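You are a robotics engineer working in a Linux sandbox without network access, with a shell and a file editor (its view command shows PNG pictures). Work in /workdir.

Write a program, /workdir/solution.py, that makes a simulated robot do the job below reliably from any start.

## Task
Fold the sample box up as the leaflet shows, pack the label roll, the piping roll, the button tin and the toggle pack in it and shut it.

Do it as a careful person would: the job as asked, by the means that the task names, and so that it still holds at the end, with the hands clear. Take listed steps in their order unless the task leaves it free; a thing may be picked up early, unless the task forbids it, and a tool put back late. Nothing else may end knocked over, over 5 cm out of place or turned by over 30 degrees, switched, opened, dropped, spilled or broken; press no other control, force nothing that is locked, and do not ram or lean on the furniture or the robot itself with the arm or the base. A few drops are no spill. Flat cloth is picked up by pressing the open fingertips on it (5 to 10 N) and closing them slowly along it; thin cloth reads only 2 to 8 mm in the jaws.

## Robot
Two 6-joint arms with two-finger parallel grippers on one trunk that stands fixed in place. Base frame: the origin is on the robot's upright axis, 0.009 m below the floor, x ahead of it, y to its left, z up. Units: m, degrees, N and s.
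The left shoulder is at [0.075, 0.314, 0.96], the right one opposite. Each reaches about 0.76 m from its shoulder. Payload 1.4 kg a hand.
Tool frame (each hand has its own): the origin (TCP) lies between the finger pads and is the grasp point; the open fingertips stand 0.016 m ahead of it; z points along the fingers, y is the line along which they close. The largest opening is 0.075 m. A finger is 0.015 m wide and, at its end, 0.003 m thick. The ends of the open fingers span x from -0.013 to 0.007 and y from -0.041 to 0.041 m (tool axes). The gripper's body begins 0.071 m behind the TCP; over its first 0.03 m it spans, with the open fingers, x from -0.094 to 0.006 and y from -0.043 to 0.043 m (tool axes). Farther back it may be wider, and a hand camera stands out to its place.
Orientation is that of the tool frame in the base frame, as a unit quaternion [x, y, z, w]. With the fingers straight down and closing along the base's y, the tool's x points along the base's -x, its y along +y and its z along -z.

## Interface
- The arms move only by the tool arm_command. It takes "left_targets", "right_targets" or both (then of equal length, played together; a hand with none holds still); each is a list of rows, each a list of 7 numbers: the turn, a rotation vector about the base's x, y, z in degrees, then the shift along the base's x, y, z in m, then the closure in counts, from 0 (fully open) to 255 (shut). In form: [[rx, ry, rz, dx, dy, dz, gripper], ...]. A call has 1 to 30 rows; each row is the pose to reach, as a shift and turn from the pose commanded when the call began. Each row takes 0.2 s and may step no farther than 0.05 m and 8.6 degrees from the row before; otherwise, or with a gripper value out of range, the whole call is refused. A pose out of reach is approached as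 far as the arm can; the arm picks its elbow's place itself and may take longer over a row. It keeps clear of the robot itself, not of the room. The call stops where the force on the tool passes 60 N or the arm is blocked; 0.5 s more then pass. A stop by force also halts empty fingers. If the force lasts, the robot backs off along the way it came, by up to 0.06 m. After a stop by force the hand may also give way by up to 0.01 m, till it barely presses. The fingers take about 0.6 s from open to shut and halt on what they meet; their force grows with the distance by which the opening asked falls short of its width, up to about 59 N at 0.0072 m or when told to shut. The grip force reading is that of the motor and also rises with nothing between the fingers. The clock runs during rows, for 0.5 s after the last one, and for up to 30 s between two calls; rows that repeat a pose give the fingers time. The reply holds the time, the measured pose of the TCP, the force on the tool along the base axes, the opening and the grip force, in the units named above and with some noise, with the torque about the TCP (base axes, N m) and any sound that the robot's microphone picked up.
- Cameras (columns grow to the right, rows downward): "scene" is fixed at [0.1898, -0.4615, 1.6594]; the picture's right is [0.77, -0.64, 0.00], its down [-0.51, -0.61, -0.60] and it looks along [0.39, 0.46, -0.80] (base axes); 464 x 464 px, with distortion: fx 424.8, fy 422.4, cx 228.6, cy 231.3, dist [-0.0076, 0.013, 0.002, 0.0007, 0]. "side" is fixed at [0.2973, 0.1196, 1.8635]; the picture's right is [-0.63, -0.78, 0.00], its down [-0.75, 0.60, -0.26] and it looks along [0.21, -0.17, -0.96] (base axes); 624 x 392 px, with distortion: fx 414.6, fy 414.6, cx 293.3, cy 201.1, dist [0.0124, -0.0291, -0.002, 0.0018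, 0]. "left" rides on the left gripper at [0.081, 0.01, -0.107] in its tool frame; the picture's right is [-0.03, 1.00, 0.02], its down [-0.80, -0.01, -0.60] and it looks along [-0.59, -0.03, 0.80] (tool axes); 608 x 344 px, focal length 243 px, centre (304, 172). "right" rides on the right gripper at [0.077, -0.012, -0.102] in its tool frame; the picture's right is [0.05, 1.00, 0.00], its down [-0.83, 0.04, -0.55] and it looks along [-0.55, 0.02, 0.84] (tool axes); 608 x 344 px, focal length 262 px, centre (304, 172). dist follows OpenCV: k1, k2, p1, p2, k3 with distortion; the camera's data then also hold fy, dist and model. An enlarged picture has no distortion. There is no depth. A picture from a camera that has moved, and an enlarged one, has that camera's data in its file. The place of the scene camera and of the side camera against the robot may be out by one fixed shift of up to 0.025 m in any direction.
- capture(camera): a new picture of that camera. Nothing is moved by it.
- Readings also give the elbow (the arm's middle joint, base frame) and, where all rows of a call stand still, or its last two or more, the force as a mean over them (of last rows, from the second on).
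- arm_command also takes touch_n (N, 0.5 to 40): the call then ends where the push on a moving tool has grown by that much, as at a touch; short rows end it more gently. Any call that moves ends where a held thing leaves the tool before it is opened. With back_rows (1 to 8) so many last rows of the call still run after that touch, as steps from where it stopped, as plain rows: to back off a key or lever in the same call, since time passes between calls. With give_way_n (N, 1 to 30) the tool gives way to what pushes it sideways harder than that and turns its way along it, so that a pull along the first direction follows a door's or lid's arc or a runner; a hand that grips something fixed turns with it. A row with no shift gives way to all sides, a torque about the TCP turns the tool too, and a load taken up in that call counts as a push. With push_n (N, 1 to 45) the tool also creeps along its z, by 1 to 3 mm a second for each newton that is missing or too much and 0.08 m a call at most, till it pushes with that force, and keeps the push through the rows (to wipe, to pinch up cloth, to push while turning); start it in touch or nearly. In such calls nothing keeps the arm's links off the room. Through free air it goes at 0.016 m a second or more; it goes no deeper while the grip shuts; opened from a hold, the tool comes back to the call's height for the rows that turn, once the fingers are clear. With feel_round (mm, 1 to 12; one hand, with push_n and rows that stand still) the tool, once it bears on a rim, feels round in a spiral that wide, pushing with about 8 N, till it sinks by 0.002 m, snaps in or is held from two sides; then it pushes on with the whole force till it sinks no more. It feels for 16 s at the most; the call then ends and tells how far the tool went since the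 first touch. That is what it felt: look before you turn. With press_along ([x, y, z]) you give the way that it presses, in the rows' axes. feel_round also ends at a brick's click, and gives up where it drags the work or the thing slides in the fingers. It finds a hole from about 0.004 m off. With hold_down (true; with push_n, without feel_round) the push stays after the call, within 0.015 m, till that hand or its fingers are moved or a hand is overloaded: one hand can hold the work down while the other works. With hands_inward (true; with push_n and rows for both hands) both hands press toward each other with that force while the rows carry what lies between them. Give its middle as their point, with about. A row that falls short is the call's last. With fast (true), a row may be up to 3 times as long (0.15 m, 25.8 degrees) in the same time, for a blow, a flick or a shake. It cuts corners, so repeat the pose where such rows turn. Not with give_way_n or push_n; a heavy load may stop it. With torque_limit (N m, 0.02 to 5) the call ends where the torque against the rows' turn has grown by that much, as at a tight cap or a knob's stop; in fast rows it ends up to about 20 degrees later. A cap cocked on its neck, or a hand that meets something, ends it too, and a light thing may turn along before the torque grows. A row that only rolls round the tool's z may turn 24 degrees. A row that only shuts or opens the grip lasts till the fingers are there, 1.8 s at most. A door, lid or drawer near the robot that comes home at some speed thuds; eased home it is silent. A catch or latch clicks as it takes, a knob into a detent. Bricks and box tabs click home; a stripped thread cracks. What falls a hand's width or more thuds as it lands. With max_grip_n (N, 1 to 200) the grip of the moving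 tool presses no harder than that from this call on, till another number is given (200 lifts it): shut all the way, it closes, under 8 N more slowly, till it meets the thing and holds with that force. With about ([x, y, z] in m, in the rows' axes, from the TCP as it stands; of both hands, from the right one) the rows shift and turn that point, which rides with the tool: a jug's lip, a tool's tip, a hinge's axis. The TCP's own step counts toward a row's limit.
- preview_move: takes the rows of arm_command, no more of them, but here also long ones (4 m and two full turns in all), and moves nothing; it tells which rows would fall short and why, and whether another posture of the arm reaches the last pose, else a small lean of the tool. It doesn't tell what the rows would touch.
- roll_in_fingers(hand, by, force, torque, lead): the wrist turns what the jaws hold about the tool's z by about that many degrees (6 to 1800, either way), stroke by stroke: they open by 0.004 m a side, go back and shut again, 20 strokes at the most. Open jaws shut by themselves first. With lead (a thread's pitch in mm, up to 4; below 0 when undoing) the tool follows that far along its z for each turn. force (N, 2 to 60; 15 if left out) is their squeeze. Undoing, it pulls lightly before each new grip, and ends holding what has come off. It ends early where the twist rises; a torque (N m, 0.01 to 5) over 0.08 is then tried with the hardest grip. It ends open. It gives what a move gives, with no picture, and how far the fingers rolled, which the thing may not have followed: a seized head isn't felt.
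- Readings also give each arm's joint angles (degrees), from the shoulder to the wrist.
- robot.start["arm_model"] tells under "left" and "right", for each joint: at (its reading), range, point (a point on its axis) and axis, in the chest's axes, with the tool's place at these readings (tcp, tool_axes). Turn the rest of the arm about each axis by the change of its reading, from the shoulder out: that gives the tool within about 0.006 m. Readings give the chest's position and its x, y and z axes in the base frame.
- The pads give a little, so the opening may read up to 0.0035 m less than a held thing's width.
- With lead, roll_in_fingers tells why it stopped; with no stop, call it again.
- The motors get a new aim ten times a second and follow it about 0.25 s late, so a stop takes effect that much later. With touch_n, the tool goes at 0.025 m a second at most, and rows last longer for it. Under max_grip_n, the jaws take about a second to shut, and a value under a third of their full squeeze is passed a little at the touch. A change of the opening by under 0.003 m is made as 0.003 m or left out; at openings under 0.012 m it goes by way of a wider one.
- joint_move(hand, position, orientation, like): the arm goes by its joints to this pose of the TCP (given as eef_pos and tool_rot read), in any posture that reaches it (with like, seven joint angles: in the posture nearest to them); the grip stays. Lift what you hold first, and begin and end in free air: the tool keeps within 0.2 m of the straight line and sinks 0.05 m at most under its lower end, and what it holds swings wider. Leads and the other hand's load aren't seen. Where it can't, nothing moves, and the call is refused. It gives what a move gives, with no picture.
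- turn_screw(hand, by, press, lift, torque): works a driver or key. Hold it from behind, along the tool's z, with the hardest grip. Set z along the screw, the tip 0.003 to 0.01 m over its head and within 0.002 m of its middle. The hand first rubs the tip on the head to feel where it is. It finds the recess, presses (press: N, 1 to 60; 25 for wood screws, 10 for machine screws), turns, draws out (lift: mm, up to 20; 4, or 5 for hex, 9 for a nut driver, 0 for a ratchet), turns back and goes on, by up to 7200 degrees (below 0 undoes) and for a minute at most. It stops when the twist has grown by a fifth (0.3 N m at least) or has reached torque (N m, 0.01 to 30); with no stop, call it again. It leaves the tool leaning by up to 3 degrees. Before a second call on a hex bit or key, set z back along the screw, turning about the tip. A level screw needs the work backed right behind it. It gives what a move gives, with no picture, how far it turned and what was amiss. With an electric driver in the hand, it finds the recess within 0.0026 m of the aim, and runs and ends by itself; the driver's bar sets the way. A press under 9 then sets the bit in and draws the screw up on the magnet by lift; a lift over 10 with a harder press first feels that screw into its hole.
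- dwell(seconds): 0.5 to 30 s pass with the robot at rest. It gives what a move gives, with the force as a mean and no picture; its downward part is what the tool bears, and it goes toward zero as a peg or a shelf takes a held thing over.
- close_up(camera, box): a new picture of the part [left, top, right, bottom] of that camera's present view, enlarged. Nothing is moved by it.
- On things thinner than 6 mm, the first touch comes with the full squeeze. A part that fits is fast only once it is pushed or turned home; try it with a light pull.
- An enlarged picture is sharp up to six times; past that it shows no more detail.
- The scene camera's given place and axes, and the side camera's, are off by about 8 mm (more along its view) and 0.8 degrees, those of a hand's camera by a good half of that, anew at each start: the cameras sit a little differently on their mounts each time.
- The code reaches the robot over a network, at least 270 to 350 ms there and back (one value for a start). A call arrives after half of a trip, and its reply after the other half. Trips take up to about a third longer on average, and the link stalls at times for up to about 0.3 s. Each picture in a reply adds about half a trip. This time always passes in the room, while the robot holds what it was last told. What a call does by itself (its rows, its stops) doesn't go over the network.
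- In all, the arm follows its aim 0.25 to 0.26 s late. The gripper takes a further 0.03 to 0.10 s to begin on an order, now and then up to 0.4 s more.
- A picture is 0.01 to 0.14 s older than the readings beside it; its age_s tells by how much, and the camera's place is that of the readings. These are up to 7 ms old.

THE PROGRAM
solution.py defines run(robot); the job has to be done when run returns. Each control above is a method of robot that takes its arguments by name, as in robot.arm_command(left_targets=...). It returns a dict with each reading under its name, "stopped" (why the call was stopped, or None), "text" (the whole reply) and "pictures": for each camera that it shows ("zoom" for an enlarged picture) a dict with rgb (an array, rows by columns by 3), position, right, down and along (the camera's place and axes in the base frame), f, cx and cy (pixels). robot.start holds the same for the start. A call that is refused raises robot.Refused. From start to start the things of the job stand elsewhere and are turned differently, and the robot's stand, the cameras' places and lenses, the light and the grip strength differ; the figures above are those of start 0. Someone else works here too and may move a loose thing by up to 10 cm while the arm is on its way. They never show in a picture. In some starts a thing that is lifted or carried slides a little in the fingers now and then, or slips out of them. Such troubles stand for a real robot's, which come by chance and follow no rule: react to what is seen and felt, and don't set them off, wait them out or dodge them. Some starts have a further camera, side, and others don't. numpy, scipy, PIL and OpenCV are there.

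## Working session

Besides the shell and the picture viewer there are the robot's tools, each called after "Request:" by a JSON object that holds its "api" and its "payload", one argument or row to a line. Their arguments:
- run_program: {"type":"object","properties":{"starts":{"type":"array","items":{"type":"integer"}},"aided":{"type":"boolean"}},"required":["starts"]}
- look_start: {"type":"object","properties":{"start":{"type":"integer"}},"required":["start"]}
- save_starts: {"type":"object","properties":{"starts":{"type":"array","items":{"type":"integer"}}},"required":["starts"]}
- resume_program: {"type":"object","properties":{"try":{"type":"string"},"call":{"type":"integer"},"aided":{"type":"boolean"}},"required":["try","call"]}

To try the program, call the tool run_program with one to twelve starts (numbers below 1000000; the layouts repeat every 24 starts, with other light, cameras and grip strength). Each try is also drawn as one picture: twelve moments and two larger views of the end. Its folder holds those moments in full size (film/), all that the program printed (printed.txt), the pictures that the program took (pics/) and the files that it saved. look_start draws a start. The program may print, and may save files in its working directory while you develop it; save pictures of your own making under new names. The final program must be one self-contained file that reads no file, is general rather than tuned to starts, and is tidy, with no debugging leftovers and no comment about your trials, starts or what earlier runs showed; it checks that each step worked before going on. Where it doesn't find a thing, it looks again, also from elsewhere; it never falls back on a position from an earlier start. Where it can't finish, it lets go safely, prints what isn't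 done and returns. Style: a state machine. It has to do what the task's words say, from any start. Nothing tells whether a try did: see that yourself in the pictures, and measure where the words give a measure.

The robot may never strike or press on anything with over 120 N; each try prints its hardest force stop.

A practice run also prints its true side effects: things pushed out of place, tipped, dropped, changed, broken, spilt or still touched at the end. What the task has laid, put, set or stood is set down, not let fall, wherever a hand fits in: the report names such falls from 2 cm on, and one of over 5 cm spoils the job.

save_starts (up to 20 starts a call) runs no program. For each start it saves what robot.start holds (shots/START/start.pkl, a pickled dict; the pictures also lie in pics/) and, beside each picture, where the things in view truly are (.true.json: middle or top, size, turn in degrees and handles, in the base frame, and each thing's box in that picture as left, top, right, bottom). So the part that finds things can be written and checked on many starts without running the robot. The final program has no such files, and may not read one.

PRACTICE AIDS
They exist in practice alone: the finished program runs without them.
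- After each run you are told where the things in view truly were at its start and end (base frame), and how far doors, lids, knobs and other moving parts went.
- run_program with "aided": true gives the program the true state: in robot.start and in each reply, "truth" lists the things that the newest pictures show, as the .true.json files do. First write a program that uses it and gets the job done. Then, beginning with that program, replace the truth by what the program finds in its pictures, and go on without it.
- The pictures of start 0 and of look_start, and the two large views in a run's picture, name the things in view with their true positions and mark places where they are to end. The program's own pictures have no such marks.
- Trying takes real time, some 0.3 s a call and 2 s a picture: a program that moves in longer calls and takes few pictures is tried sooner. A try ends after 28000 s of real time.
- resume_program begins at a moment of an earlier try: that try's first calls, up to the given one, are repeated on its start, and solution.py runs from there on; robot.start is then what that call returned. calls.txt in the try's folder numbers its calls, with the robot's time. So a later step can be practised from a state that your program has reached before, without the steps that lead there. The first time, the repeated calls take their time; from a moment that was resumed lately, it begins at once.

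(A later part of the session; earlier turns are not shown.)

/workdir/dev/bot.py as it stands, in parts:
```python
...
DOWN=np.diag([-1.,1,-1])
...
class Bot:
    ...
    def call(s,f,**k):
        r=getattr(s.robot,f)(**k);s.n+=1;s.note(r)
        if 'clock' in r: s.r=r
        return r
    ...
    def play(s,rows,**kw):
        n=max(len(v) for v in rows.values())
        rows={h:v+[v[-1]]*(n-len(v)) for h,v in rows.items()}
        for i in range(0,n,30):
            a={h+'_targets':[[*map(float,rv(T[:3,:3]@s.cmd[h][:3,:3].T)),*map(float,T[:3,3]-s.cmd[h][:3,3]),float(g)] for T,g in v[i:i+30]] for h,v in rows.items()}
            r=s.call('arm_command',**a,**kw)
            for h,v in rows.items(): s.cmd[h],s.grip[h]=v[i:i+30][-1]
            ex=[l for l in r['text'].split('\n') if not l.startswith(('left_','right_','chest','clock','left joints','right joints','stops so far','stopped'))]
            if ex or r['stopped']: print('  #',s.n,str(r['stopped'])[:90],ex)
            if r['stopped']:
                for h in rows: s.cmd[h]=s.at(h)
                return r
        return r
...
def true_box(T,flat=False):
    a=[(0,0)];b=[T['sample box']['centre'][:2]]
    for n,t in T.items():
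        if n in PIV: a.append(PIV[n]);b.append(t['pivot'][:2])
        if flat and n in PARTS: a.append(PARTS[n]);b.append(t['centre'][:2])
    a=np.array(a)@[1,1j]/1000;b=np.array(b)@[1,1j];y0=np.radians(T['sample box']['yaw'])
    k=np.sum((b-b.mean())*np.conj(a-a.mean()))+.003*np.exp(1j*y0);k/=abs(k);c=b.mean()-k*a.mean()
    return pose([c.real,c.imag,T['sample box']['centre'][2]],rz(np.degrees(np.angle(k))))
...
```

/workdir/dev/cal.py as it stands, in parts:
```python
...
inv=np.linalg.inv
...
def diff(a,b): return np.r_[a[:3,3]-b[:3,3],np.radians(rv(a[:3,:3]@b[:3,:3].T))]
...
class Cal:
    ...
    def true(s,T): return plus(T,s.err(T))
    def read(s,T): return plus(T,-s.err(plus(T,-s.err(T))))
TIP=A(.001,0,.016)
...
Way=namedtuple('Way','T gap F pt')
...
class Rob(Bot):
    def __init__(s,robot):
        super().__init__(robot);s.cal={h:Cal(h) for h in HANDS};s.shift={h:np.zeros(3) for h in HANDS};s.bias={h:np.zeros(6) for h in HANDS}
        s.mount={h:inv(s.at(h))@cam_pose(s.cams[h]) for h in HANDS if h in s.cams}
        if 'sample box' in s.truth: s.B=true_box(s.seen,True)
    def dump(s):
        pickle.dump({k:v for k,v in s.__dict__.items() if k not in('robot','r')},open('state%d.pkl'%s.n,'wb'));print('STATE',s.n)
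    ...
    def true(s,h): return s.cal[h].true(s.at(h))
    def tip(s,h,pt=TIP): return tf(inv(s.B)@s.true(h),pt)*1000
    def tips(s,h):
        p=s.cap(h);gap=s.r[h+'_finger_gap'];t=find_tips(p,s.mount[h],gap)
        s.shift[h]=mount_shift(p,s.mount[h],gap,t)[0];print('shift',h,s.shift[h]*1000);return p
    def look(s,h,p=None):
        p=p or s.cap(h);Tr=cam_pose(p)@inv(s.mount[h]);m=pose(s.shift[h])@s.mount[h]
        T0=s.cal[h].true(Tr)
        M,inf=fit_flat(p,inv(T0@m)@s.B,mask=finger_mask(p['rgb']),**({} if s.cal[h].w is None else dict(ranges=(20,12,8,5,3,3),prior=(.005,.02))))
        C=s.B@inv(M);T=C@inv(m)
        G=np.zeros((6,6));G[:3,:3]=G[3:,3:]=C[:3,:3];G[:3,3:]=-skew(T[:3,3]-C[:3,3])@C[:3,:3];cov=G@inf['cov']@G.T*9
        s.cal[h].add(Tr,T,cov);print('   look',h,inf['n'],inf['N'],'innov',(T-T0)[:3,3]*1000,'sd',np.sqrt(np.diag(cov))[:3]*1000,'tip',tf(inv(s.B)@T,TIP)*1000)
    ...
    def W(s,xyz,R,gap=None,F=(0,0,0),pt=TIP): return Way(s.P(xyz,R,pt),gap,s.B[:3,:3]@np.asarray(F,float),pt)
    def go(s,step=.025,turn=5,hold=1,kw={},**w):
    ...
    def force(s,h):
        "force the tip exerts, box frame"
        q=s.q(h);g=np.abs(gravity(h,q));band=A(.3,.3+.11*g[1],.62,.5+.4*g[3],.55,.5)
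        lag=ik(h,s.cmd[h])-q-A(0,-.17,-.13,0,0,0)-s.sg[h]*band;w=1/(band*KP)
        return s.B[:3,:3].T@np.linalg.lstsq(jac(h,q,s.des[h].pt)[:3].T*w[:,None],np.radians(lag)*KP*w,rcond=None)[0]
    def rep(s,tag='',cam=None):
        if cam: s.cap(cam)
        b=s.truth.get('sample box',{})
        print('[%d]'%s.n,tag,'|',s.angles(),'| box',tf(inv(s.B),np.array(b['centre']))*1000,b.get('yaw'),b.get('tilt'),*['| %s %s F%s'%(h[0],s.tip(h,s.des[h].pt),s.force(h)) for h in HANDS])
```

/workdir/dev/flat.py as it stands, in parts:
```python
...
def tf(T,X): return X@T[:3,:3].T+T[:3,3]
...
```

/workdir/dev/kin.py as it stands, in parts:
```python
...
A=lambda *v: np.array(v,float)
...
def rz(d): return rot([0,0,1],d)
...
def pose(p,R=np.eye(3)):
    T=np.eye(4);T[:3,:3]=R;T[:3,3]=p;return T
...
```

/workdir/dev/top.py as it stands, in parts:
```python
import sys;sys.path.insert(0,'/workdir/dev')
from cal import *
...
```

View /workdir/v/a.png

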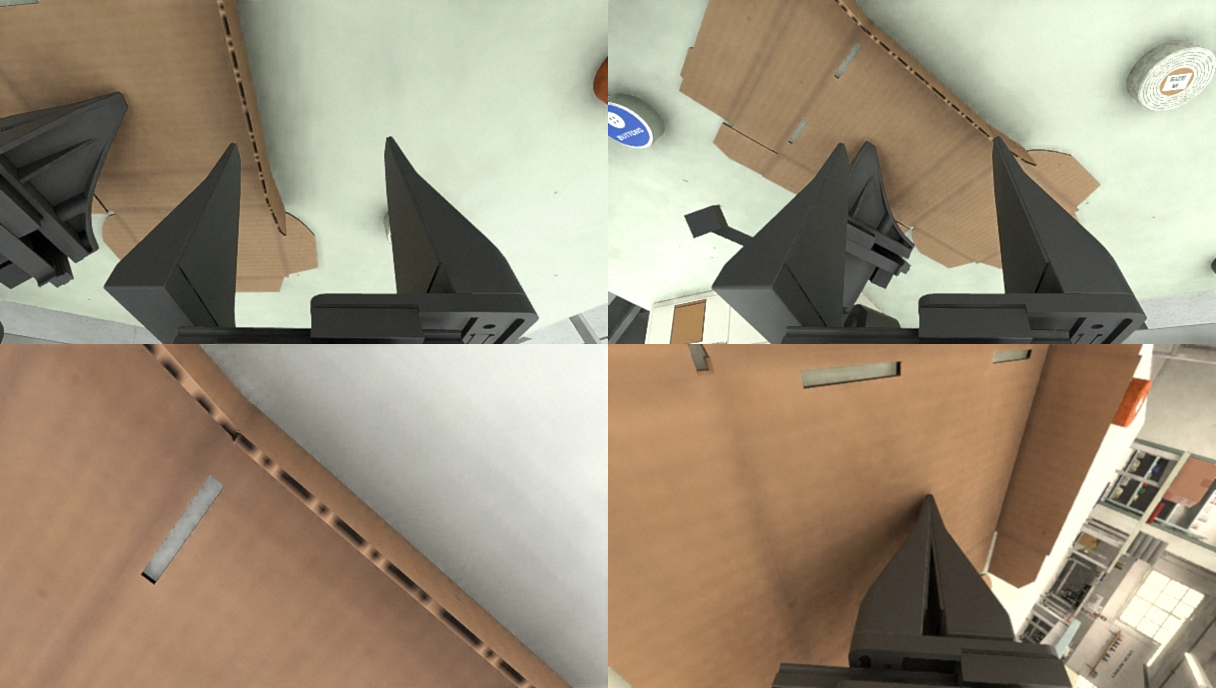

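```bash
cd /workdir
cat > dev/ops.py <<'EOF'
from cal import *
SG={'left':-1,'right':1};OTHER={'left':'right','right':'left'}
def cs(a): return np.cos(np.radians(a)),np.sin(np.radians(a))
def ori(h,out=0,lean=0,twist=0):
    s=SG[h];return rot([0,1,0],s*lean)@rot([1,0,0],out)@rz(s*twist)@aim([0,0,-1],[0,-1,0])
LID=pose([0,.185,0],rz(180))
class Op(Rob):
    def init(s):
        s.des={h:Way(s.at(h),75,np.zeros(3),TIP) for h in HANDS};s.sg={h:np.zeros(6) for h in HANDS};s.S=np.eye(4)
        s.G=pose([0,0,s.B[2,3]],rz(-90))
    def sync(s,S=None):
        if S is not None: s.S=S
        s.B=true_box(s.seen)@s.S
    def rep(s,tag='',cam=None):
        if cam: s.cap(cam)
        b=s.truth.get('sample box',{});D=inv(s.B)@true_box(s.seen if 'sample box' in s.seen else s.truth)@s.S
        ang=' '.join('%s=%.0f'%(''.join(w[0] for w in n.split()),t['now']) for n,t in sorted(s.seen.items()) if 'now' in t and abs(t['now'])>.4)
        print('[%d]'%s.n,tag,'|',ang,'| box',np.round(D[:3,3]*1000).astype(int),'%.0f'%rv(D[:3,:3])[2],b.get('tilt'),*['| %s %s F%s'%(h[0],s.tip(h,s.des[h].pt),np.round(s.force(h)).astype(int)) for h in HANDS if s.tip(h)[2]<230])
    def GW(s,xyz,R,gap=None,F=(0,0,0),pt=TIP): return Way(s.G@pose(np.asarray(xyz)/1000-R@pt,R),gap,s.G[:3,:3]@np.asarray(F,float),pt)
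    def here(s,h,dz=0,gap=None,F=(0,0,0)):
        T=s.true(h);T[2,3]+=dz/1000;return Way(T,gap,s.B[:3,:3]@np.asarray(F,float),s.des[h].pt)
    def travel(s,clear=70,**w):
        out={}
        for h,e in w.items():
            z=s.B[2,3]+(clear+16)/1000;a=s.true(h);b=e.T.copy();a[2,3]=max(a[2,3],z);b[2,3]=max(b[2,3],z)
            qa,qb=ik(h,a),ik(h,b);O=np.zeros(3);out[h]=[s.here(h),Way(a,None,O,TIP)]
            for t in np.linspace(0,1,7)[1:]:
                T=fk(h,qa+(qb-qa)*t);T[2,3]=max(T[2,3],min(a[2,3],b[2,3]));out[h].append(Way(T,e.gap,O,TIP))
            out[h].append(e)
        return s.go(step=.04,turn=7,**out)
    def park(s,*hs,clear=90): s.travel(clear,**{h:s.GW([SG[h]*400,280,180],ori(h),75) for h in hs})
    def calibrate(s):
        s.park('left','right');c=tf(inv(s.G)@s.B,A(0,.03,0))*1000
        for h in HANDS:
            for i,(d,o) in enumerate((((60,0,150),(10,0,0)),((100,-30,90),(0,0,0)),((60,-20,100),(20,30,0)),((0,-80,110),(0,0,90)),((40,-40,110),(30,10,-40)))):
                p=c+A(SG[h]*d[0],d[1],d[2]);p[1]=min(p[1],410);p[0]=SG[h]*max(SG[h]*p[0],0)
                s.travel(**{h:s.GW(p,ori(h,*o),75)})
                s.look(h,s.tips(h) if i==0 else None)
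            s.park(h)
    def pick(s,h,name):
        t=s.truth[name];p=tf(inv(s.G),np.array(t['centre']))*1000;p[2]=5
        yaw=np.degrees(np.arctan2(-(p[0]-SG[h]*300),p[1]-60))
        if name=='toggle pack':
            y=t['yaw']+(0 if t['size'][0]>t['size'][1] else 90);yaw+=(y-yaw+90)%180-90
        R=rz(yaw)@ori(h,20)
        s.travel(**{h:s.GW(p+A(0,0,40),R,75)});s.go(step=.01,**{h:s.GW(p,R,75)})
        s.go(hold=8,kw=dict(max_grip_n=12),**{h:s.GW(p,R,0)});print('pick',name,s.r[h+'_finger_gap'],s.r[h+'_finger_force'])
    def put(s,h,way):
        up=way._replace(T=pose([0,0,.02])@way.T);s.travel(**{h:up});g=s.r[h+'_finger_gap']*1000
        s.go(step=.005,**{h:[way,way._replace(F=A(0,0,-2))]});s.des[h]=s.des[h]._replace(gap=g+10)
        s.go(hold=4,kw=dict(max_grip_n=200),**{h:s.here(h,gap=g+10)})
    def slide(s,h,at,goal,turn,twist):
        "press on the point at (station mm) and carry it to goal (table mm), turning"
        p=tf(inv(s.G)@s.B,A(*at,1.5)/1000)*1000;g=A(*goal,1.5)
        def w(t,dz=0,F=0):
            x=p+(g-p)*t+A(0,0,dz)
            return s.GW(x,rz(twist+turn*t)@ori(h,np.clip((x[1]-380)*.25,0,35)*(abs(turn)<60)),75,F=(0,0,-F))
        s.travel(**{h:w(0,15)});s.go(step=.005,**{h:[w(0),w(0,0,10)]})
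        s.go(step=.01,turn=4,**{h:[w(t,0,10) for t in np.linspace(0,1,9)[1:]]});s.go(**{h:[s.here(h),s.here(h,40)]})
        s.sync();print('slid',tf(inv(s.G)@s.B,A(*at,0)/1000)*1000,rv((inv(s.G)@s.B)[:3,:3])[2])
    def hold(s,h,xy,o=(15,25,0),F=18):
        R=ori(h,*o);s.travel(**{h:s.W([*xy,15],R,0)});s.go(step=.005,**{h:[s.W([*xy,2],R),s.W([*xy,1],R,F=(0,0,-3))]})
        s.go(**{h:s.here(h,F=(0,0,-F))});s.held=s.here(h)
    def brace(s,F): return s.held._replace(F=s.B[:3,:3]@np.asarray(F,float))
    def arc(s,hinge,u,R,a,r,fr=0,ft=0,o=0,gap=None,pt=TIP):
        c,n=cs(a);u=A(*u,0);Z=A(0,0,1);e=c*u+n*Z;t=-n*u+c*Z
        return s.W(A(*hinge,0)+r*e-o*t,R,gap,F=-fr*e+ft*t,pt=pt)
    def lift(s,h,hinge,u,L,R,prof):
        pt=TIP-R.T@A(*u,0)*.002;U=A(*u,0);e=A(*hinge,0)+L*U
        s.travel(**{h:s.W(e+8*U+A(0,0,10),R,0,pt=pt)})
        s.go(step=.004,**{h:[s.W(e+8*U-A(0,0,1.5),R,F=(0,0,-1.5),pt=pt),s.W(e-A(0,0,1.5),R,F=-6*U-A(0,0,1.5),pt=pt),s.W(e-A(0,0,1.5),R,F=-7*U-A(0,0,3),pt=pt)]});s.rep('at edge')
        for a,fr,ft in prof:
            s.go(step=.003,**{h:s.arc(hinge,u,R,a,L-2,fr,ft,1,pt=pt),OTHER[h]:s.brace(U*.35*fr*cs(a)[0]-A(0,0,20))});s.rep('lift %d'%a)
        s.call('dwell',seconds=2)
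        d=s.tip(h,pt)-A(*hinge,0);a=np.degrees(np.arctan2(d[2],d@U))
        s.go(step=.008,**{h:[s.arc(hinge,u,R,a,L,pt=pt),s.arc(hinge,u,R,a,L+20,pt=pt)]});s.rep('released')
    def overfold(s,h,hinge,u,L,R,a0,top,r=27,ft=5):
        U=A(*u,0);e=A(*hinge,0)
        s.go(**{h:[s.W(e+(L+5)*U+A(0,0,L+15),R),s.W(e+(L+5)*U+A(0,0,r*cs(a0)[1]),R)]})
        s.go(step=.005,**{h:[s.arc(hinge,u,R,a,r,1,ft*(a-a0)/(top-a0),3) for a in np.linspace(a0,top,8)]});s.rep('over')
        s.call('dwell',seconds=6)
        s.go(step=.008,**{h:[s.arc(hinge,u,R,a,r+3,0,0,3) for a in np.linspace(min(top,150)-10,55,6)]});s.rep('released')
    def side(s,h,x=86.45,L=47.45,top=150):
        g=SG[h];s.travel(**{h:s.W([g*150,0,70],ori(h),0)});s.hold(OTHER[h],(-g*12,0))
        s.lift(h,(g*x,0),(g,0),L,ori(h,5),((0,11,0),(12,11,3),(24,11,4.5),(40,9,4.5),(60,7,4),(80,5,3.5),(95,4,3)))
        s.overfold(h,(g*x,0),(g,0),L,ori(h,5,30),45,top)
    def ear(s,h,f,top=140):
        g=SG[h];R=ori(h,5);H=A(g*90,f*68.25,34)
        def w(a,r=33,F=0,dz=0):
            c,n=cs(a);e=A(-g*n,f*c,0);t=A(-g*c,-f*n,0);return s.W(H+r*e-6*t+A(0,0,dz),R,0,F=F*t)
        s.travel(**{h:w(-30)})
        s.go(step=.006,**{h:[w(a,F=1.2) for a in np.linspace(0,70,5)]});s.rep('ear70')
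        s.go(step=.006,**{h:[w(a,F=1.2) for a in np.linspace(70,top,5)]});s.rep('ear top');s.call('dwell',seconds=5)
        s.go(step=.008,**{h:[w(a) for a in np.linspace(top,50,5)]+[w(50,dz=35)]});s.rep('ear rel')
EOF
cat > solution.py <<'EOF'
import sys;sys.path.insert(0,'/workdir/dev')
from ops import *
def run(robot):
    sys.stdout=open('log.txt','w',1)
    b=Op(robot);b.init();b.calibrate()
    for h,n,p in (('left','label roll',(-380,480)),('left','piping roll',(-380,370)),('right','button tin',(380,370)),('right','toggle pack',(400,270))):
        b.pick(h,n);b.put(h,b.GW([*p,5],ori(h,20)))
    b.park('left');b.slide('right',(0,0),(0,400),-15,30);b.dump()
    b.side('left');b.dump();b.side('right');b.dump()
    b.ear('right',-1);b.ear('right',1);b.dump()
EOF
```

```text
(no output)
```

Request:
{"api": "run_program", "payload": {
  "starts": [2],
  "aided": true
}}

```text
start 2: the program ran to its end; ended at 188 s after 71 calls; force stops 0; side effects: none; picture: runs/017_start2/film.png
truly, at the start (base frame, m): sample box middle [0.395, -0.072, 0.741], turned -75.0 degrees; label roll middle [0.477, 0.178, 0.75]; sample box inside top [0.397, -0.071, 0.742], turned -75.0 degrees; piping roll middle [0.305, 0.258, 0.75]; button tin middle [0.242, -0.261, 0.749], turned 76.0 degrees; toggle pack middle [0.202, -0.356, 0.749], turned -4.0 degrees; sample box right front ear middle [0.33, -0.203, 0.741], turned to -0.0 degrees (shut 90.0, open 0.0); sample box right side middle [0.424, -0.178, 0.741], turned to 0.0 degrees (shut 90.0, open 0.0); sample box wall top middle [0.277, -0.103, 0.741], turned to -0.0 degrees (shut 90.0, open 0.0); sample box inner wall middle [0.252, -0.11, 0.741], turned to 0.0 degrees (shut 90.0, open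 0.0); sample box front wall middle [0.303, -0.096, 0.741], turned to -0.0 degrees (shut 90.0, open 0.0); sample box left front ear middle [0.273, 0.01, 0.741], turned to -0.0 degrees (shut 90.0, open 0.0); sample box left side middle [0.367, 0.035, 0.741], turned to 0.0 degrees (shut 90.0, open 0.0); sample box right back ear middle [0.515, -0.153, 0.741], turned to 0.0 degrees (shut 90.0, open 0.0); sample box left back ear middle [0.459, 0.059, 0.741], turned to 0.0 degrees (shut 90.0, open 0.0); sample box back wall middle [0.487, -0.047, 0.741], turned to -0.0 degrees (shut 90.0, open 0.0)
truly, at the end (base frame, m): sample box middle [0.395, -0.072, 0.741], turned -75.0 degrees; label roll middle [0.485, 0.374, 0.75]; sample box inside top [0.397, -0.071, 0.742], turned -75.0 degrees; piping roll middle [0.305, 0.258, 0.75]; button tin middle [0.242, -0.261, 0.749], turned 76.0 degrees; toggle pack middle [0.202, -0.356, 0.749], turned -4.0 degrees; sample box left side middle [0.367, 0.035, 0.741], turned to 0.0 degrees (shut 90.0, open 0.0); sample box left front ear middle [0.273, 0.01, 0.741], turned to -0.0 degrees (shut 90.0, open 0.0); sample box back wall middle [0.487, -0.047, 0.741], turned to -0.0 degrees (shut 90.0, open 0.0); sample box left back ear middle [0.459, 0.059, 0.741], turned to 0.0 degrees (shut 90.0, open 0.0); sample box right side middle [0.424, -0.178, 0.741], turned to 0.0 degrees (shut 90.0, open 0.0); sample box right back ear middle [0.515, -0.153, 0.741], turned to 0.0 degrees (shut 90.0, open 0.0); sample box front wall middle [0.303, -0.096, 0.741], turned to -0.0 degrees (shut 90.0, open 0.0); sample box lid middle [0.574, -0.024, 0.741], turned to -0.0 degrees (shut 90.0, open 0.0); sample box wall top middle [0.277, -0.103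, 0.741], turned to -0.0 degrees (shut 90.0, open 0.0); sample box right front ear middle [0.33, -0.203, 0.741], turned to -0.0 degrees (shut 90.0, open 0.0)
truly, parts that move: sample box right front ear turns from 90 (shut) to 0 (open) degrees: -0 at the start, -0 to -0 on the way, -0 at the end; sample box right side turns from 90 (shut) to 0 (open) degrees: 0 at the start, 0 to 0 on the way, 0 at the end; sample box wall top turns from 90 (shut) to 0 (open) degrees: -0 at the start, -0 to -0 on the way, -0 at the end; sample box inner wall turns from 90 (shut) to 0 (open) degrees: 0 at the start, 0 to 0 on the way, 0 at the end; sample box front wall turns from 90 (shut) to 0 (open) degrees: -0 at the start, -0 to -0 on the way, -0 at the end; sample box left front ear turns from 90 (shut) to 0 (open) degrees: -0 at the start, -0 to -0 on the way, -0 at the end; sample box left side turns from 90 (shut) to 0 (open) degrees: 0 at the start, 0 to 0 on the way, 0 at the end; sample box right back ear turns from 90 (shut) to 0 (open) degrees: 0 at the start, 0 to 0 on the way, 0 at the end
```

```bash
cd /workdir && cat $(./last)/log.txt | cut -c1-190
```

```text
shift left [-0.3 -3.7  3.9]
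   look left 235 249 innov [ 4.  10.9 -1.5] sd [1.  1.4 1. ] tip [-75.2  35.4 145.8]
   look left 240 256 innov [ 2.  -1.8 -0.4] sd [0.5 0.5 0.8] tip [-101.8   29.5   90.5]
   look left 215 227 innov [-3.  -0.  -3.4] sd [1.2 0.8 1.1] tip [-66.8  25.5  97.3]
   look left 239 249 innov [ 1.7  4.5 -1.6] sd [1.  0.5 1.1] tip [-87.9 -28.6 108.2]
   look left 238 248 innov [-2.3 -1.2 -0.1] sd [0.9 1.  1.2] tip [-69.1   6.4 110.9]
shift right [ 2.9 -1.3 -6.2]
   look right 254 255 innov [-2.4  0.   2.2] sd [1.  1.2 0.7] tip [ 52.1  -2.  151. ]
   look right 241 251 innov [ 2.2 -0.4  0.1] sd [0.4 0.7 1.1] tip [ 89.5 -22.9  89.5]
   look right 261 262 innov [-0.8 -0.6  1.2] sd [1.  0.8 0.8] tip [ 53.7  -4.8 102.2]
   look right 210 210 innov [ 0.4 -1.8 -4.3] sd [0.7 1.3 0.7] tip [-19.  -48.4 105. ]
   look right 247 266 innov [ 0.6  0.3 -1.3] sd [0.4 0.9 0.6] tip [ 28.  -18.2 109.1]
pick label roll 0.0422 0.3
  # 31 None ["left hand out of reach, approached as far as the arm can: row 2 (row 2: the arm would meet the robot's body; short by 0.004 m and 0.0 degrees)"]
pick piping roll 0.0422 0.1
  # 36 None ["right hand out of reach, approached as far as the arm can: row 8 (row 8: the arm would meet the robot's body; short by 0.031 m and 4.0 degrees)"]
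pick button tin 0.041 0.0
  # 43 None ["right hand out of reach, approached as far as the arm can: row 4 (row 4: the arm would meet the robot's body; short by 0.007 m and 0.0 degrees)"]
pick toggle pack 0.0422 0.1
slid [ 71.6 395.4   0. ] 15.008351386682154
STATE 52
  # 54 None ['right hand out of reach, approached as far as the arm can: row 1 (row 1: joint 4 at its end (1 is at the shoulder); short by 0.017 m and 1.0 degrees)']
  # 56 None ['right hand out of reach, approached as far as the arm can: row 1 (row 1: joint 4 at its end (1 is at the shoulder); short by 0.018 m and 3.0 degrees)']
  # 58 None ['left hand out of reach, approached as far as the arm can: row 4 (row 4: the arm would meet the other arm; short by 0.012 m and 2.0 degrees)']
[58] at edge |  | box [0 0 0] 0 0 | l [-143.8   -3.4   18.3] F[ 10   0 -10] | r [ -3.8  28.7 135.5] F[  1  -2 -42]
  # 59 None ['left hand out of reach, approached as far as the arm can: row 1 (row 1: the arm would meet the other arm; short by 0.004 m and 1.0 degrees)']
[59] lift 0 |  | box [0 0 0] 0 0 | l [-139.6    0.1   18.8] F[13  0 -5] | r [ -4.   29.7 136.8] F[ -4   0 -21]
  # 60 None ['left hand out of reach, approached as far as the arm can: row 1 (row 1: the arm would meet the other arm; short by 0.004 m and 1.0 degrees)']
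[60] lift 12 |  | box [0 0 0] 0 0 | l [-138.1    0.9   19. ] F[12  0 -1] | r [ -5.5  34.1 141. ] F[ -4   0 -25]
  # 61 None ['left hand out of reach, approached as far as the arm can: row 2 (row 2: the arm would meet the other arm; short by 0.015 m and 2.0 degrees)']
[61] lift 24 |  | box [0 0 0] 0 0 | l [-140.6   -1.2    8. ] F[11  0  5] | r [ -4.2  30.4 132.6] F[ -4   0 -17]
[62] lift 40 |  | box [0 0 0] 0 0 | l [-148.5   -5.6    5.3] F[10  0  7] | r [ -2.2  34.1 141.3] F[ -2  -1 -25]
[63] lift 60 |  | box [0 0 0] 0 0 | l [-153.2  -11.    -4.6] F[8 0 7] | r [  5.9  30.6 134.4] F[ -3   0 -17]
[64] lift 80 |  | box [0 0 0] 0 0 | l [-154.6  -12.    -4.9] F[8 0 9] | r [  8.7  31.4 135.1] F[ -2   0 -18]
[65] lift 95 |  | box [0 0 0] 0 0 | l [-156.2  -13.3   -5.2] F[ 9  1 12] | r [  9.6  31.3 136.2] F[ -1   0 -18]
[67] released |  | box [0 0 0] 0 0 | l [-163.7  -11.   -10. ] F[  2   0 -15] | r [  9.8  33.1 139.6] F[ -1   0 -21]
[69] over |  | box [0 0 0] 0 0 | l [-238.3  -26.2  -12. ] F[ 28  -7 -48] | r [  9.9  33.2 139.6] F[ -1   0 -21]
[71] released |  | box [0 0 0] 0 0 | l [-239.3  -23.3   -6.1] F[ 30  -5 -39] | r [  9.9  33.2 139.7] F[ -1   0 -21]
STATE 71
  !reach right 9 18 [32.8 58.3 37.6 88.1 97.7 21.5]
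```

```bash
cd /workdir && cat > solution.py <<'EOF'
import sys;sys.path.insert(0,'/workdir/dev')
from ops import *
def run(robot):
    sys.stdout=open('log.txt','w',1)
    b=Op(robot);b.init();b.park('left','right')
    print({n:t.get('size') for n,t in b.truth.items() if 'now' not in t})
    def pv(**w):
        a={h+'_targets':[[*map(float,rv(T[:3,:3]@b.cmd[h][:3,:3].T)),*map(float,T[:3,3]-b.cmd[h][:3,3]),0.] for T in v] for h,v in w.items()}
        r=b.call('preview_move',**a);return r
    r=pv(left=[b.GW([-300,300,100],ori('left')).T]);print({k:v for k,v in r.items() if k!='truth'})
    import re
    for x in(-450,-300,-150,0):
      for z in(5,60,120,180):
        ys=np.arange(330,40,-10);r=pv(left=[b.GW([x,y,z],ori('left')).T for y in ys]);m=re.search(r'row (\d+)',r['text'])
        print(x,z,m and ys[int(m[1])-1],r['text'][:130].replace('\n',' ') if x==-300 else '')
    for tag,ol,orr in (('vert',(0,0,0),(0,0,0)),('lean25',(0,0,0),(0,25,0)),('lean45',(0,0,0),(0,45,0)),('tw90',(0,0,90),(0,0,0)),('tw90l45',(0,0,90),(0,45,0))):
        xs=np.arange(190,-110,-10);r=pv(left=[b.GW([0,400,20],ori('left',*ol)).T]*30,right=[b.GW([x,400,20],ori('right',*orr)).T for x in xs]);m=re.search(r'row (\d+)',r['text'])
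        print(tag,m and xs[int(m[1])-1],r['text'][:130].replace('\n',' '))
    h='left';W=b.GW([-300,350,100],ori(h),75);b.go(left=W)
    for g,kw in((0,dict(max_grip_n=12)),(75,{}),(0,{}),(75,dict(max_grip_n=200)),(50,{}),(30,{}),(10,{}),(0,{})):
        b.go(hold=8,kw=kw,left=W._replace(gap=g));print(g,kw,b.r['left_finger_gap'],b.r['left_finger_force'],b.r['clock'])
    T=b.GW([-250,400,100],ori(h),75).T
    r=b.call('joint_move',hand=h,position=list(T[:3,3]),orientation=list(Ro.from_matrix(T[:3,:3]).as_quat()));print(diff(b.at(h),T)*1000,r['clock'],r['text'][-200:])
EOF
```

```text
(no output)
```

Request:
{"api": "resume_program", "payload": {
  "try": "017_start2",
  "call": 0,
  "aided": true
}}

```text
refused: call: 1 to 71 in that try
```

```bash
cd /workdir && cat $(./last)/log.txt | cut -c1-420
```

```text
shift left [-0.3 -3.7  3.9]
   look left 235 249 innov [ 4.  10.9 -1.5] sd [1.  1.4 1. ] tip [-75.2  35.4 145.8]
   look left 240 256 innov [ 2.  -1.8 -0.4] sd [0.5 0.5 0.8] tip [-101.8   29.5   90.5]
   look left 215 227 innov [-3.  -0.  -3.4] sd [1.2 0.8 1.1] tip [-66.8  25.5  97.3]
   look left 239 249 innov [ 1.7  4.5 -1.6] sd [1.  0.5 1.1] tip [-87.9 -28.6 108.2]
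   look left 238 248 innov [-2.3 -1.2 -0.1] sd [0.9 1.  1.2] tip [-69.1   6.4 110.9]
shift right [ 2.9 -1.3 -6.2]
   look right 254 255 innov [-2.4  0.   2.2] sd [1.  1.2 0.7] tip [ 52.1  -2.  151. ]
   look right 241 251 innov [ 2.2 -0.4  0.1] sd [0.4 0.7 1.1] tip [ 89.5 -22.9  89.5]
   look right 261 262 innov [-0.8 -0.6  1.2] sd [1.  0.8 0.8] tip [ 53.7  -4.8 102.2]
   look right 210 210 innov [ 0.4 -1.8 -4.3] sd [0.7 1.3 0.7] tip [-19.  -48.4 105. ]
   look right 247 266 innov [ 0.6  0.3 -1.3] sd [0.4 0.9 0.6] tip [ 28.  -18.2 109.1]
pick label roll 0.0422 0.3
  # 31 None ["left hand out of reach, approached as far as the arm can: row 2 (row 2: the arm would meet the robot's body; short by 0.004 m and 0.0 degrees)"]
pick piping roll 0.0422 0.1
  # 36 None ["right hand out of reach, approached as far as the arm can: row 8 (row 8: the arm would meet the robot's body; short by 0.031 m and 4.0 degrees)"]
pick button tin 0.041 0.0
  # 43 None ["right hand out of reach, approached as far as the arm can: row 4 (row 4: the arm would meet the robot's body; short by 0.007 m and 0.0 degrees)"]
pick toggle pack 0.0422 0.1
slid [ 71.6 395.4   0. ] 15.008351386682154
STATE 52
  # 54 None ['right hand out of reach, approached as far as the arm can: row 1 (row 1: joint 4 at its end (1 is at the shoulder); short by 0.017 m and 1.0 degrees)']
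  # 56 None ['right hand out of reach, approached as far as the arm can: row 1 (row 1: joint 4 at its end (1 is at the shoulder); short by 0.018 m and 3.0 degrees)']
  # 58 None ['left hand out of reach, approached as far as the arm can: row 4 (row 4: the arm would meet the other arm; short by 0.012 m and 2.0 degrees)']
[58] at edge |  | box [0 0 0] 0 0 | l [-143.8   -3.4   18.3] F[ 10   0 -10] | r [ -3.8  28.7 135.5] F[  1  -2 -42]
  # 59 None ['left hand out of reach, approached as far as the arm can: row 1 (row 1: the arm would meet the other arm; short by 0.004 m and 1.0 degrees)']
[59] lift 0 |  | box [0 0 0] 0 0 | l [-139.6    0.1   18.8] F[13  0 -5] | r [ -4.   29.7 136.8] F[ -4   0 -21]
  # 60 None ['left hand out of reach, approached as far as the arm can: row 1 (row 1: the arm would meet the other arm; short by 0.004 m and 1.0 degrees)']
[60] lift 12 |  | box [0 0 0] 0 0 | l [-138.1    0.9   19. ] F[12  0 -1] | r [ -5.5  34.1 141. ] F[ -4   0 -25]
  # 61 None ['left hand out of reach, approached as far as the arm can: row 2 (row 2: the arm would meet the other arm; short by 0.015 m and 2.0 degrees)']
[61] lift 24 |  | box [0 0 0] 0 0 | l [-140.6   -1.2    8. ] F[11  0  5] | r [ -4.2  30.4 132.6] F[ -4   0 -17]
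[62] lift 40 |  | box [0 0 0] 0 0 | l [-148.5   -5.6    5.3] F[10  0  7] | r [ -2.2  34.1 141.3] F[ -2  -1 -25]
[63] lift 60 |  | box [0 0 0] 0 0 | l [-153.2  -11.    -4.6] F[8 0 7] | r [  5.9  30.6 134.4] F[ -3   0 -17]
[64] lift 80 |  | box [0 0 0] 0 0 | l [-154.6  -12.    -4.9] F[8 0 9] | r [  8.7  31.4 135.1] F[ -2   0 -18]
[65] lift 95 |  | box [0 0 0] 0 0 | l [-156.2  -13.3   -5.2] F[ 9  1 12] | r [  9.6  31.3 136.2] F[ -1   0 -18]
[67] released |  | box [0 0 0] 0 0 | l [-163.7  -11.   -10. ] F[  2   0 -15] | r [  9.8  33.1 139.6] F[ -1   0 -21]
[69] over |  | box [0 0 0] 0 0 | l [-238.3  -26.2  -12. ] F[ 28  -7 -48] | r [  9.9  33.2 139.6] F[ -1   0 -21]
[71] released |  | box [0 0 0] 0 0 | l [-239.3  -23.3   -6.1] F[ 30  -5 -39] | r [  9.9  33.2 139.7] F[ -1   0 -21]
STATE 71
  !reach right 9 18 [32.8 58.3 37.6 88.1 97.7 21.5]
```

View /workdir/runs/017_start2/film.png

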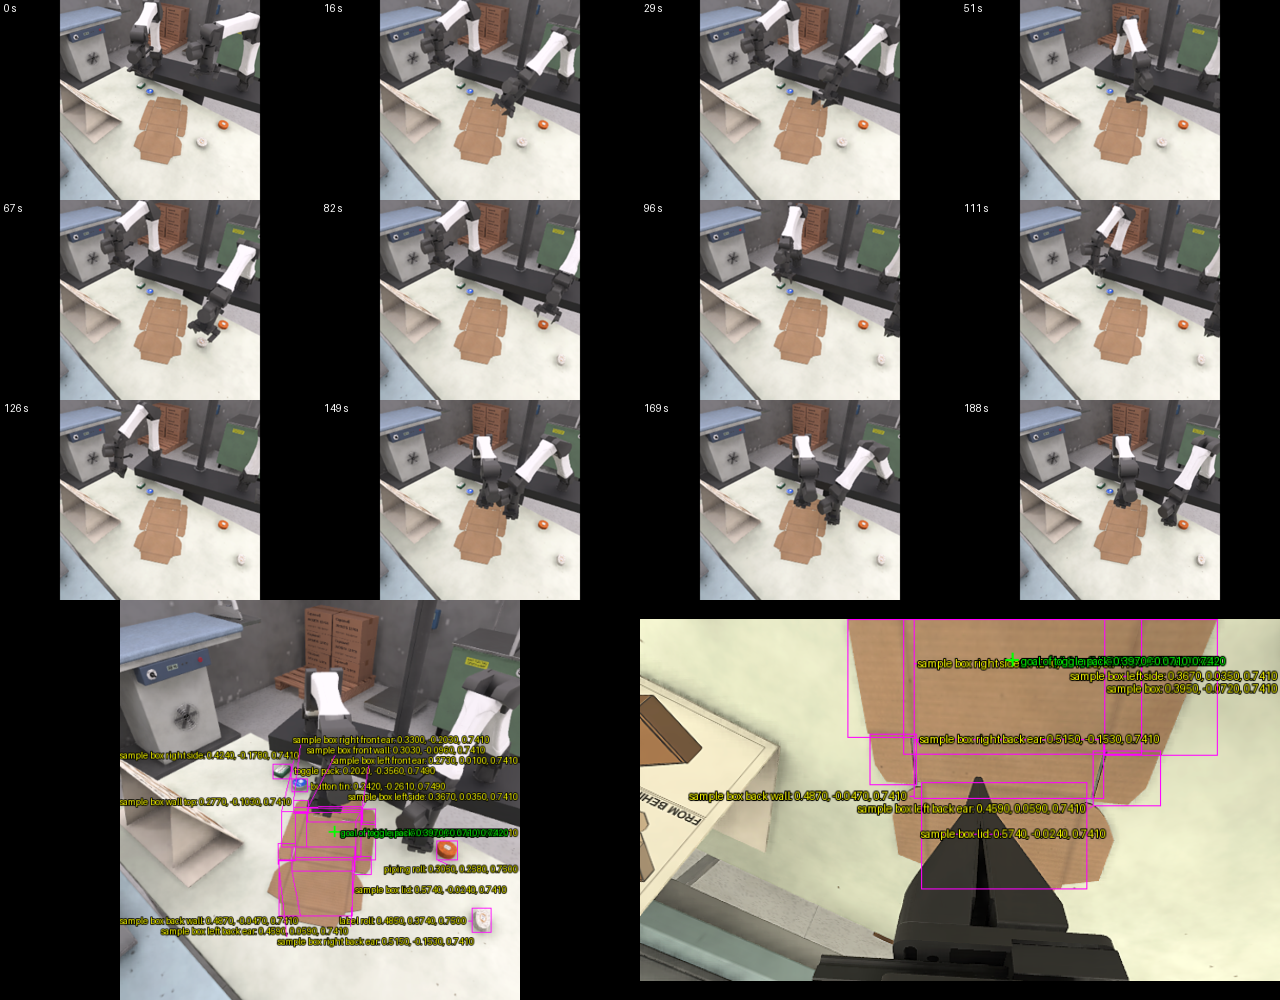

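Request:
{"api": "resume_program", "payload": {
  "try": "017_start2",
  "call": 1,
  "aided": true
}}

```text
start 2: the program ran to its end; ended at 40 s after 33 calls; force stops 0; side effects: none; picture: runs/018_start2/film.png
truly, at the start (base frame, m): sample box middle [0.395, -0.072, 0.741], turned -75.0 degrees; label roll middle [0.477, 0.178, 0.75]; sample box inside top [0.397, -0.071, 0.742], turned -75.0 degrees; piping roll middle [0.305, 0.258, 0.75]; button tin middle [0.242, -0.261, 0.749], turned 76.0 degrees; toggle pack middle [0.202, -0.356, 0.749], turned -4.0 degrees; sample box right front ear middle [0.33, -0.203, 0.741], turned to -0.0 degrees (shut 90.0, open 0.0); sample box right side middle [0.424, -0.178, 0.741], turned to 0.0 degrees (shut 90.0, open 0.0); sample box wall top middle [0.277, -0.103, 0.741], turned to -0.0 degrees (shut 90.0, open 0.0); sample box inner wall middle [0.252, -0.11, 0.741], turned to 0.0 degrees (shut 90.0, open 0.0); sample box front wall middle [0.303, -0.096, 0.741], turned to -0.0 degrees (shut 90.0, open 0.0); sample box left front ear middle [0.273, 0.01, 0.741], turned to -0.0 degrees (shut 90.0, open 0.0); sample box left side middle [0.367, 0.035, 0.741], turned to 0.0 degrees (shut 90.0, open 0.0); sample box right back ear middle [0.515, -0.153, 0.741], turned to 0.0 degrees (shut 90.0, open 0.0); sample box left back ear middle [0.459, 0.059, 0.741], turned to 0.0 degrees (shut 90.0, open 0.0); sample box back wall middle [0.487, -0.047, 0.741], turned to -0.0 degrees (shut 90.0, open 0.0)
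truly, at the end (base frame, m): sample box middle [0.395, -0.072, 0.741], turned -75.0 degrees; label roll middle [0.477, 0.178, 0.75]; sample box inside top [0.397, -0.071, 0.742], turned -75.0 degrees; piping roll middle [0.305, 0.258, 0.75]; button tin middle [0.242, -0.261, 0.749], turned 76.0 degrees; toggle pack middle [0.202, -0.356, 0.749], turned -4.0 degrees; sample box left back ear middle [0.459, 0.059, 0.741], turned to 0.0 degrees (shut 90.0, open 0.0); sample box left side middle [0.367, 0.035, 0.741], turned to 0.0 degrees (shut 90.0, open 0.0); sample box left lid wing middle [0.552, 0.073, 0.741], turned to 0.0 degrees (shut 90.0, open 0.0); sample box right front ear middle [0.33, -0.203, 0.741], turned to -0.0 degrees (shut 90.0, open 0.0); sample box left front ear middle [0.273, 0.01, 0.741], turned to -0.0 degrees (shut 90.0, open 0.0); sample box right side middle [0.424, -0.178, 0.741], turned to 0.0 degrees (shut 90.0, open 0.0); sample box back wall middle [0.487, -0.047, 0.741], turned to -0.0 degrees (shut 90.0, open 0.0); leaflet middle [0.595, -0.503, 0.872], turned -102.0 degrees; sample box lid middle [0.574, -0.024, 0.741], turned to -0.0 degrees (shut 90.0, open 0.0); sample box inner wall middle [0.252, -0.11, 0.741], turned to 0.0 degrees (shut 90.0, open 0.0)
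truly, parts that move: sample box right front ear turns from 90 (shut) to 0 (open) degrees: -0 at the start, -0 to -0 on the way, -0 at the end; sample box right side turns from 90 (shut) to 0 (open) degrees: 0 at the start, 0 to 0 on the way, 0 at the end; sample box wall top turns from 90 (shut) to 0 (open) degrees: -0 at the start, -0 to -0 on the way, -0 at the end; sample box inner wall turns from 90 (shut) to 0 (open) degrees: 0 at the start, 0 to 0 on the way, 0 at the end; sample box front wall turns from 90 (shut) to 0 (open) degrees: -0 at the start, -0 to -0 on the way, -0 at the end; sample box left front ear turns from 90 (shut) to 0 (open) degrees: -0 at the start, -0 to -0 on the way, -0 at the end; sample box left side turns from 90 (shut) to 0 (open) degrees: 0 at the start, 0 to 0 on the way, 0 at the end; sample box right back ear turns from 90 (shut) to 0 (open) degrees: 0 at the start, 0 to 0 on the way, 0 at the end
```

```bash
cd /workdir && cat $(./last)/log.txt | cut -c1-420
```

```text
{'sample box': [0.173, 0.143, 0.003], 'label roll': None, 'inside': [0.146, 0.106], 'piping roll': None, 'button tin': [0.054, 0.054, 0.019], 'toggle pack': [0.058, 0.039, 0.019], 'leaflet': [0.42, 0.193, 0.265]}
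{'stopped': None, 'text': 'every row is in reach', 'every row is in reach': '', 'pictures': {}}
-450 5 160 
-450 60 160 
-450 120 70 
-450 180 None 
-300 5 200 left hand would fall short: row 14, 15, 16, 17, 18, 19, 20, 21, 22, 23, 24, 25, 26, 27, 28, 29 (row 14: the arm would meet the rob
-300 60 220 left hand would fall short: row 12, 13, 14, 15, 16, 17, 18, 19, 20, 21, 22, 23, 24, 25, 26, 27, 28, 29 (row 12: the arm would meet
-300 120 220 left hand would fall short: row 12, 13, 14, 15, 16, 17, 18, 19, 20, 21, 22, 23, 24, 25, 26, 27, 28, 29 (row 12: the arm would meet
-300 180 170 left hand would fall short: row 17, 18, 19, 20, 21, 22, 23, 24, 25, 26, 27, 28, 29 (row 17: the arm would meet the robot's body; s
-150 5 160 
-150 60 160 
-150 120 80 
-150 180 None 
0 5 160 
0 60 160 
0 120 80 
0 180 80 
vert 130 right hand would fall short: row 7, 8, 9, 10, 11, 12, 13, 14, 15, 16, 17, 18, 19, 20, 21, 22, 23, 24, 25, 26, 27, 28, 29, 30 (row 
lean25 50 right hand would fall short: row 15, 16, 17, 18, 19, 20, 21, 22, 23, 24, 25, 26, 27, 28, 29, 30 (row 15: the arm would meet the ot
lean45 0 right hand would fall short: row 20, 21, 22, 23, 24, 25, 26, 27, 28, 29, 30 (row 20: the arm would meet the other arm; short by 0.
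tw90 150 right hand would fall short: row 5, 6, 7, 8, 9, 10, 11, 12, 13, 14, 15, 16, 17, 18, 19, 20, 21, 22, 23, 24, 25, 26, 27, 28, 29, 30
tw90l45 30 right hand would fall short: row 17, 18, 19, 20, 21, 22, 23, 24, 25, 26, 27, 28, 29, 30 (row 17: the arm would meet the other arm;
0 {'max_grip_n': 12} 0.0422 0.0 19.4
75 {} 0.0749 0.0 22.2
0 {} 0.0422 0.0 24.9
75 {'max_grip_n': 200} 0.0749 0.1 27.6
50 {} 0.0502 0.0 30.4
30 {} 0.03 0.1 33.2
10 {} 0.0099 0.1 36.1
0 {} 0.0 44.2 39.0
[  3.   -0.6   2.5 -12.  -34.  -22. ] 40.2 oint angles: [-20.7, 3.0, 0.0, 111.0, 65.6, 90.0, -20.9]
right_elbow: [0.0921, -0.3121, 1.2242]
chest position: [0.0002, 0.0001, 0.9601]
chest axes: [[1.0, 0.0, 0.0], [0.0, 1.0, 0.0], [0.0, 0.0, 1.0]]
```

```bash
cd /workdir
python3 - <<'EOF'
s=open('dev/bot.py').read()
s=s.replace("            if r['stopped']:\n","            if 'out of reach' in r['text']: raise SystemExit\n            if r['stopped']:\n")
open('dev/bot.py','w').write(s)
s=open('dev/ops.py').read()
s=s.replace("R=rz(yaw)@ori(h,20)","s.tilt=np.clip((p[1]-290)*.25,-20,20);R=rz(yaw)@ori(h,s.tilt)")
s=s.replace("""        s.go(hold=8,kw=dict(max_grip_n=12),**{h:s.GW(p,R,0)});print('pick',name,s.r[h+'_finger_gap'],s.r[h+'_finger_force'])""","""        for i in range(3): s.jaws(h,0,max_grip_n=14);print('pick',name,s.r[h+'_finger_gap'],s.r[h+'_finger_force'],s.r['clock'])
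    def jaws(s,h,gap,**kw):
        s.des[h]=s.des[h]._replace(gap=gap);s.play({h:[(s.cmd[h],cnt(gap))]},**kw)""")
s=s.replace("""        s.go(step=.005,**{h:[way,way._replace(F=A(0,0,-2))]});s.des[h]=s.des[h]._replace(gap=g+10)
        s.go(hold=4,kw=dict(max_grip_n=200),**{h:s.here(h,gap=g+10)})""","""        s.go(step=.005,**{h:[way,way._replace(F=A(0,0,-2))]});s.jaws(h,g+12,max_grip_n=200)""")
s=s.replace("o=(15,25,0),F=18","o=(15,32,0),F=18")
open('dev/ops.py','w').write(s)
EOF
cat > solution.py <<'EOF'
import sys;sys.path.insert(0,'/workdir/dev')
from ops import *
def run(robot):
    sys.stdout=open('log.txt','w',1)
    b=Op(robot);b.init();b.calibrate();b.dump()
    for h,n,p in (('left','label roll',(-380,480)),('left','piping roll',(-380,390)),('right','button tin',(340,380)),('right','toggle pack',(420,340))):
        b.pick(h,n);b.put(h,b.GW([*p,5],ori(h,b.tilt)));b.dump()
    b.park('left');b.slide('right',(0,0),(0,400),-15,30);b.dump()
    b.side('left');b.dump();b.side('right');b.dump()
    b.ear('right',-1);b.ear('right',1);b.dump()
EOF
```

```text
(no output)
```

Request:
{"api": "run_program", "payload": {
  "starts": [2],
  "aided": true
}}

```text
start 2: the program ran to its end; ended at 160 s after 61 calls; force stops 0; side effects: trim piping was dropped, not set down; label roll was let fall 3 cm into its place; piping roll was let fall 5 cm into its place; picture: runs/019_start2/film.png
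truly, at the start (base frame, m): sample box middle [0.395, -0.072, 0.741], turned -75.0 degrees; label roll middle [0.477, 0.178, 0.75]; sample box inside top [0.397, -0.071, 0.742], turned -75.0 degrees; piping roll middle [0.305, 0.258, 0.75]; button tin middle [0.242, -0.261, 0.749], turned 76.0 degrees; toggle pack middle [0.202, -0.356, 0.749], turned -4.0 degrees; sample box right front ear middle [0.33, -0.203, 0.741], turned to -0.0 degrees (shut 90.0, open 0.0); sample box right side middle [0.424, -0.178, 0.741], turned to 0.0 degrees (shut 90.0, open 0.0); sample box wall top middle [0.277, -0.103, 0.741], turned to -0.0 degrees (shut 90.0, open 0.0); sample box inner wall middle [0.252, -0.11, 0.741], turned to 0.0 degrees (shut 90.0, open 0.0); sample box front wall middle [0.303, -0.096, 0.741], turned to -0.0 degrees (shut 90.0, open 0.0); sample box left front ear middle [0.273, 0.01, 0.741], turned to -0.0 degrees (shut 90.0, open 0.0); sample box left side middle [0.367, 0.035, 0.741], turned to 0.0 degrees (shut 90.0, open 0.0); sample box right back ear middle [0.515, -0.153, 0.741], turned to 0.0 degrees (shut 90.0, open 0.0); sample box left back ear middle [0.459, 0.059, 0.741], turned to 0.0 degrees (shut 90.0, open 0.0); sample box back wall middle [0.487, -0.047, 0.741], turned to -0.0 degrees (shut 90.0, open 0.0)
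truly, at the end (base frame, m): sample box middle [0.395, -0.059, 0.741], turned -76.0 degrees; label roll middle [0.481, 0.376, 0.75]; sample box inside top [0.397, -0.059, 0.743], turned -76.0 degrees; piping roll middle [0.4, 0.375, 0.75]; button tin middle [0.381, -0.34, 0.749], turned 63.0 degrees; toggle pack middle [0.34, -0.417, 0.749], turned 0.0 degrees; sample box front wall middle [0.302, -0.081, 0.741], turned to 0.0 degrees (shut 90.0, open 0.0); sample box back wall middle [0.488, -0.037, 0.741], turned to 0.0 degrees (shut 90.0, open 0.0); sample box left side middle [0.369, 0.048, 0.741], turned to 0.1 degrees (shut 90.0, open 0.0); sample box right side middle [0.421, -0.166, 0.741], turned to 0.0 degrees (shut 90.0, open 0.0); sample box wall top middle [0.276, -0.088, 0.741], turned to -0.0 degrees (shut 90.0, open 0.0); sample box left back ear middle [0.461, 0.07, 0.741], turned to 0.0 degrees (shut 90.0, open 0.0); sample box left front ear middle [0.275, 0.025, 0.741], turned to 0.1 degrees (shut 90.0, open 0.0); sample box inner wall middle [0.251, -0.094, 0.741], turned to -0.0 degrees (shut 90.0, open 0.0); sample box right front ear middle [0.326, -0.189, 0.741], turned to 0.1 degrees (shut 90.0, open 0.0); sample box right back ear middle [0.513, -0.144, 0.741], turned to 0.0 degrees (shut 90.0, open 0.0)
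truly, parts that move: sample box right front ear turns from 90 (shut) to 0 (open) degrees: -0 at the start, -0 to 0.1 on the way, 0.1 at the end; sample box right side turns from 90 (shut) to 0 (open) degrees: 0 at the start, 0 to 0 on the way, 0 at the end; sample box wall top turns from 90 (shut) to 0 (open) degrees: -0 at the start, -0 to -0 on the way, -0 at the end; sample box inner wall turns from 90 (shut) to 0 (open) degrees: 0 at the start, 0 to 0 on the way, -0 at the end; sample box front wall turns from 90 (shut) to 0 (open) degrees: -0 at the start, -0 to -0 on the way, 0 at the end; sample box left front ear turns from 90 (shut) to 0 (open) degrees: -0 at the start, -0 to 0.1 on the way, 0.1 at the end; sample box left side turns from 90 (shut) to 0 (open) degrees: 0 at the start, 0 to 0.1 on the way, 0.1 at the end; sample box right back ear turns from 90 (shut) to 0 (open) degrees: 0 at the start, 0 to 0 on the way, 0 at the end
```

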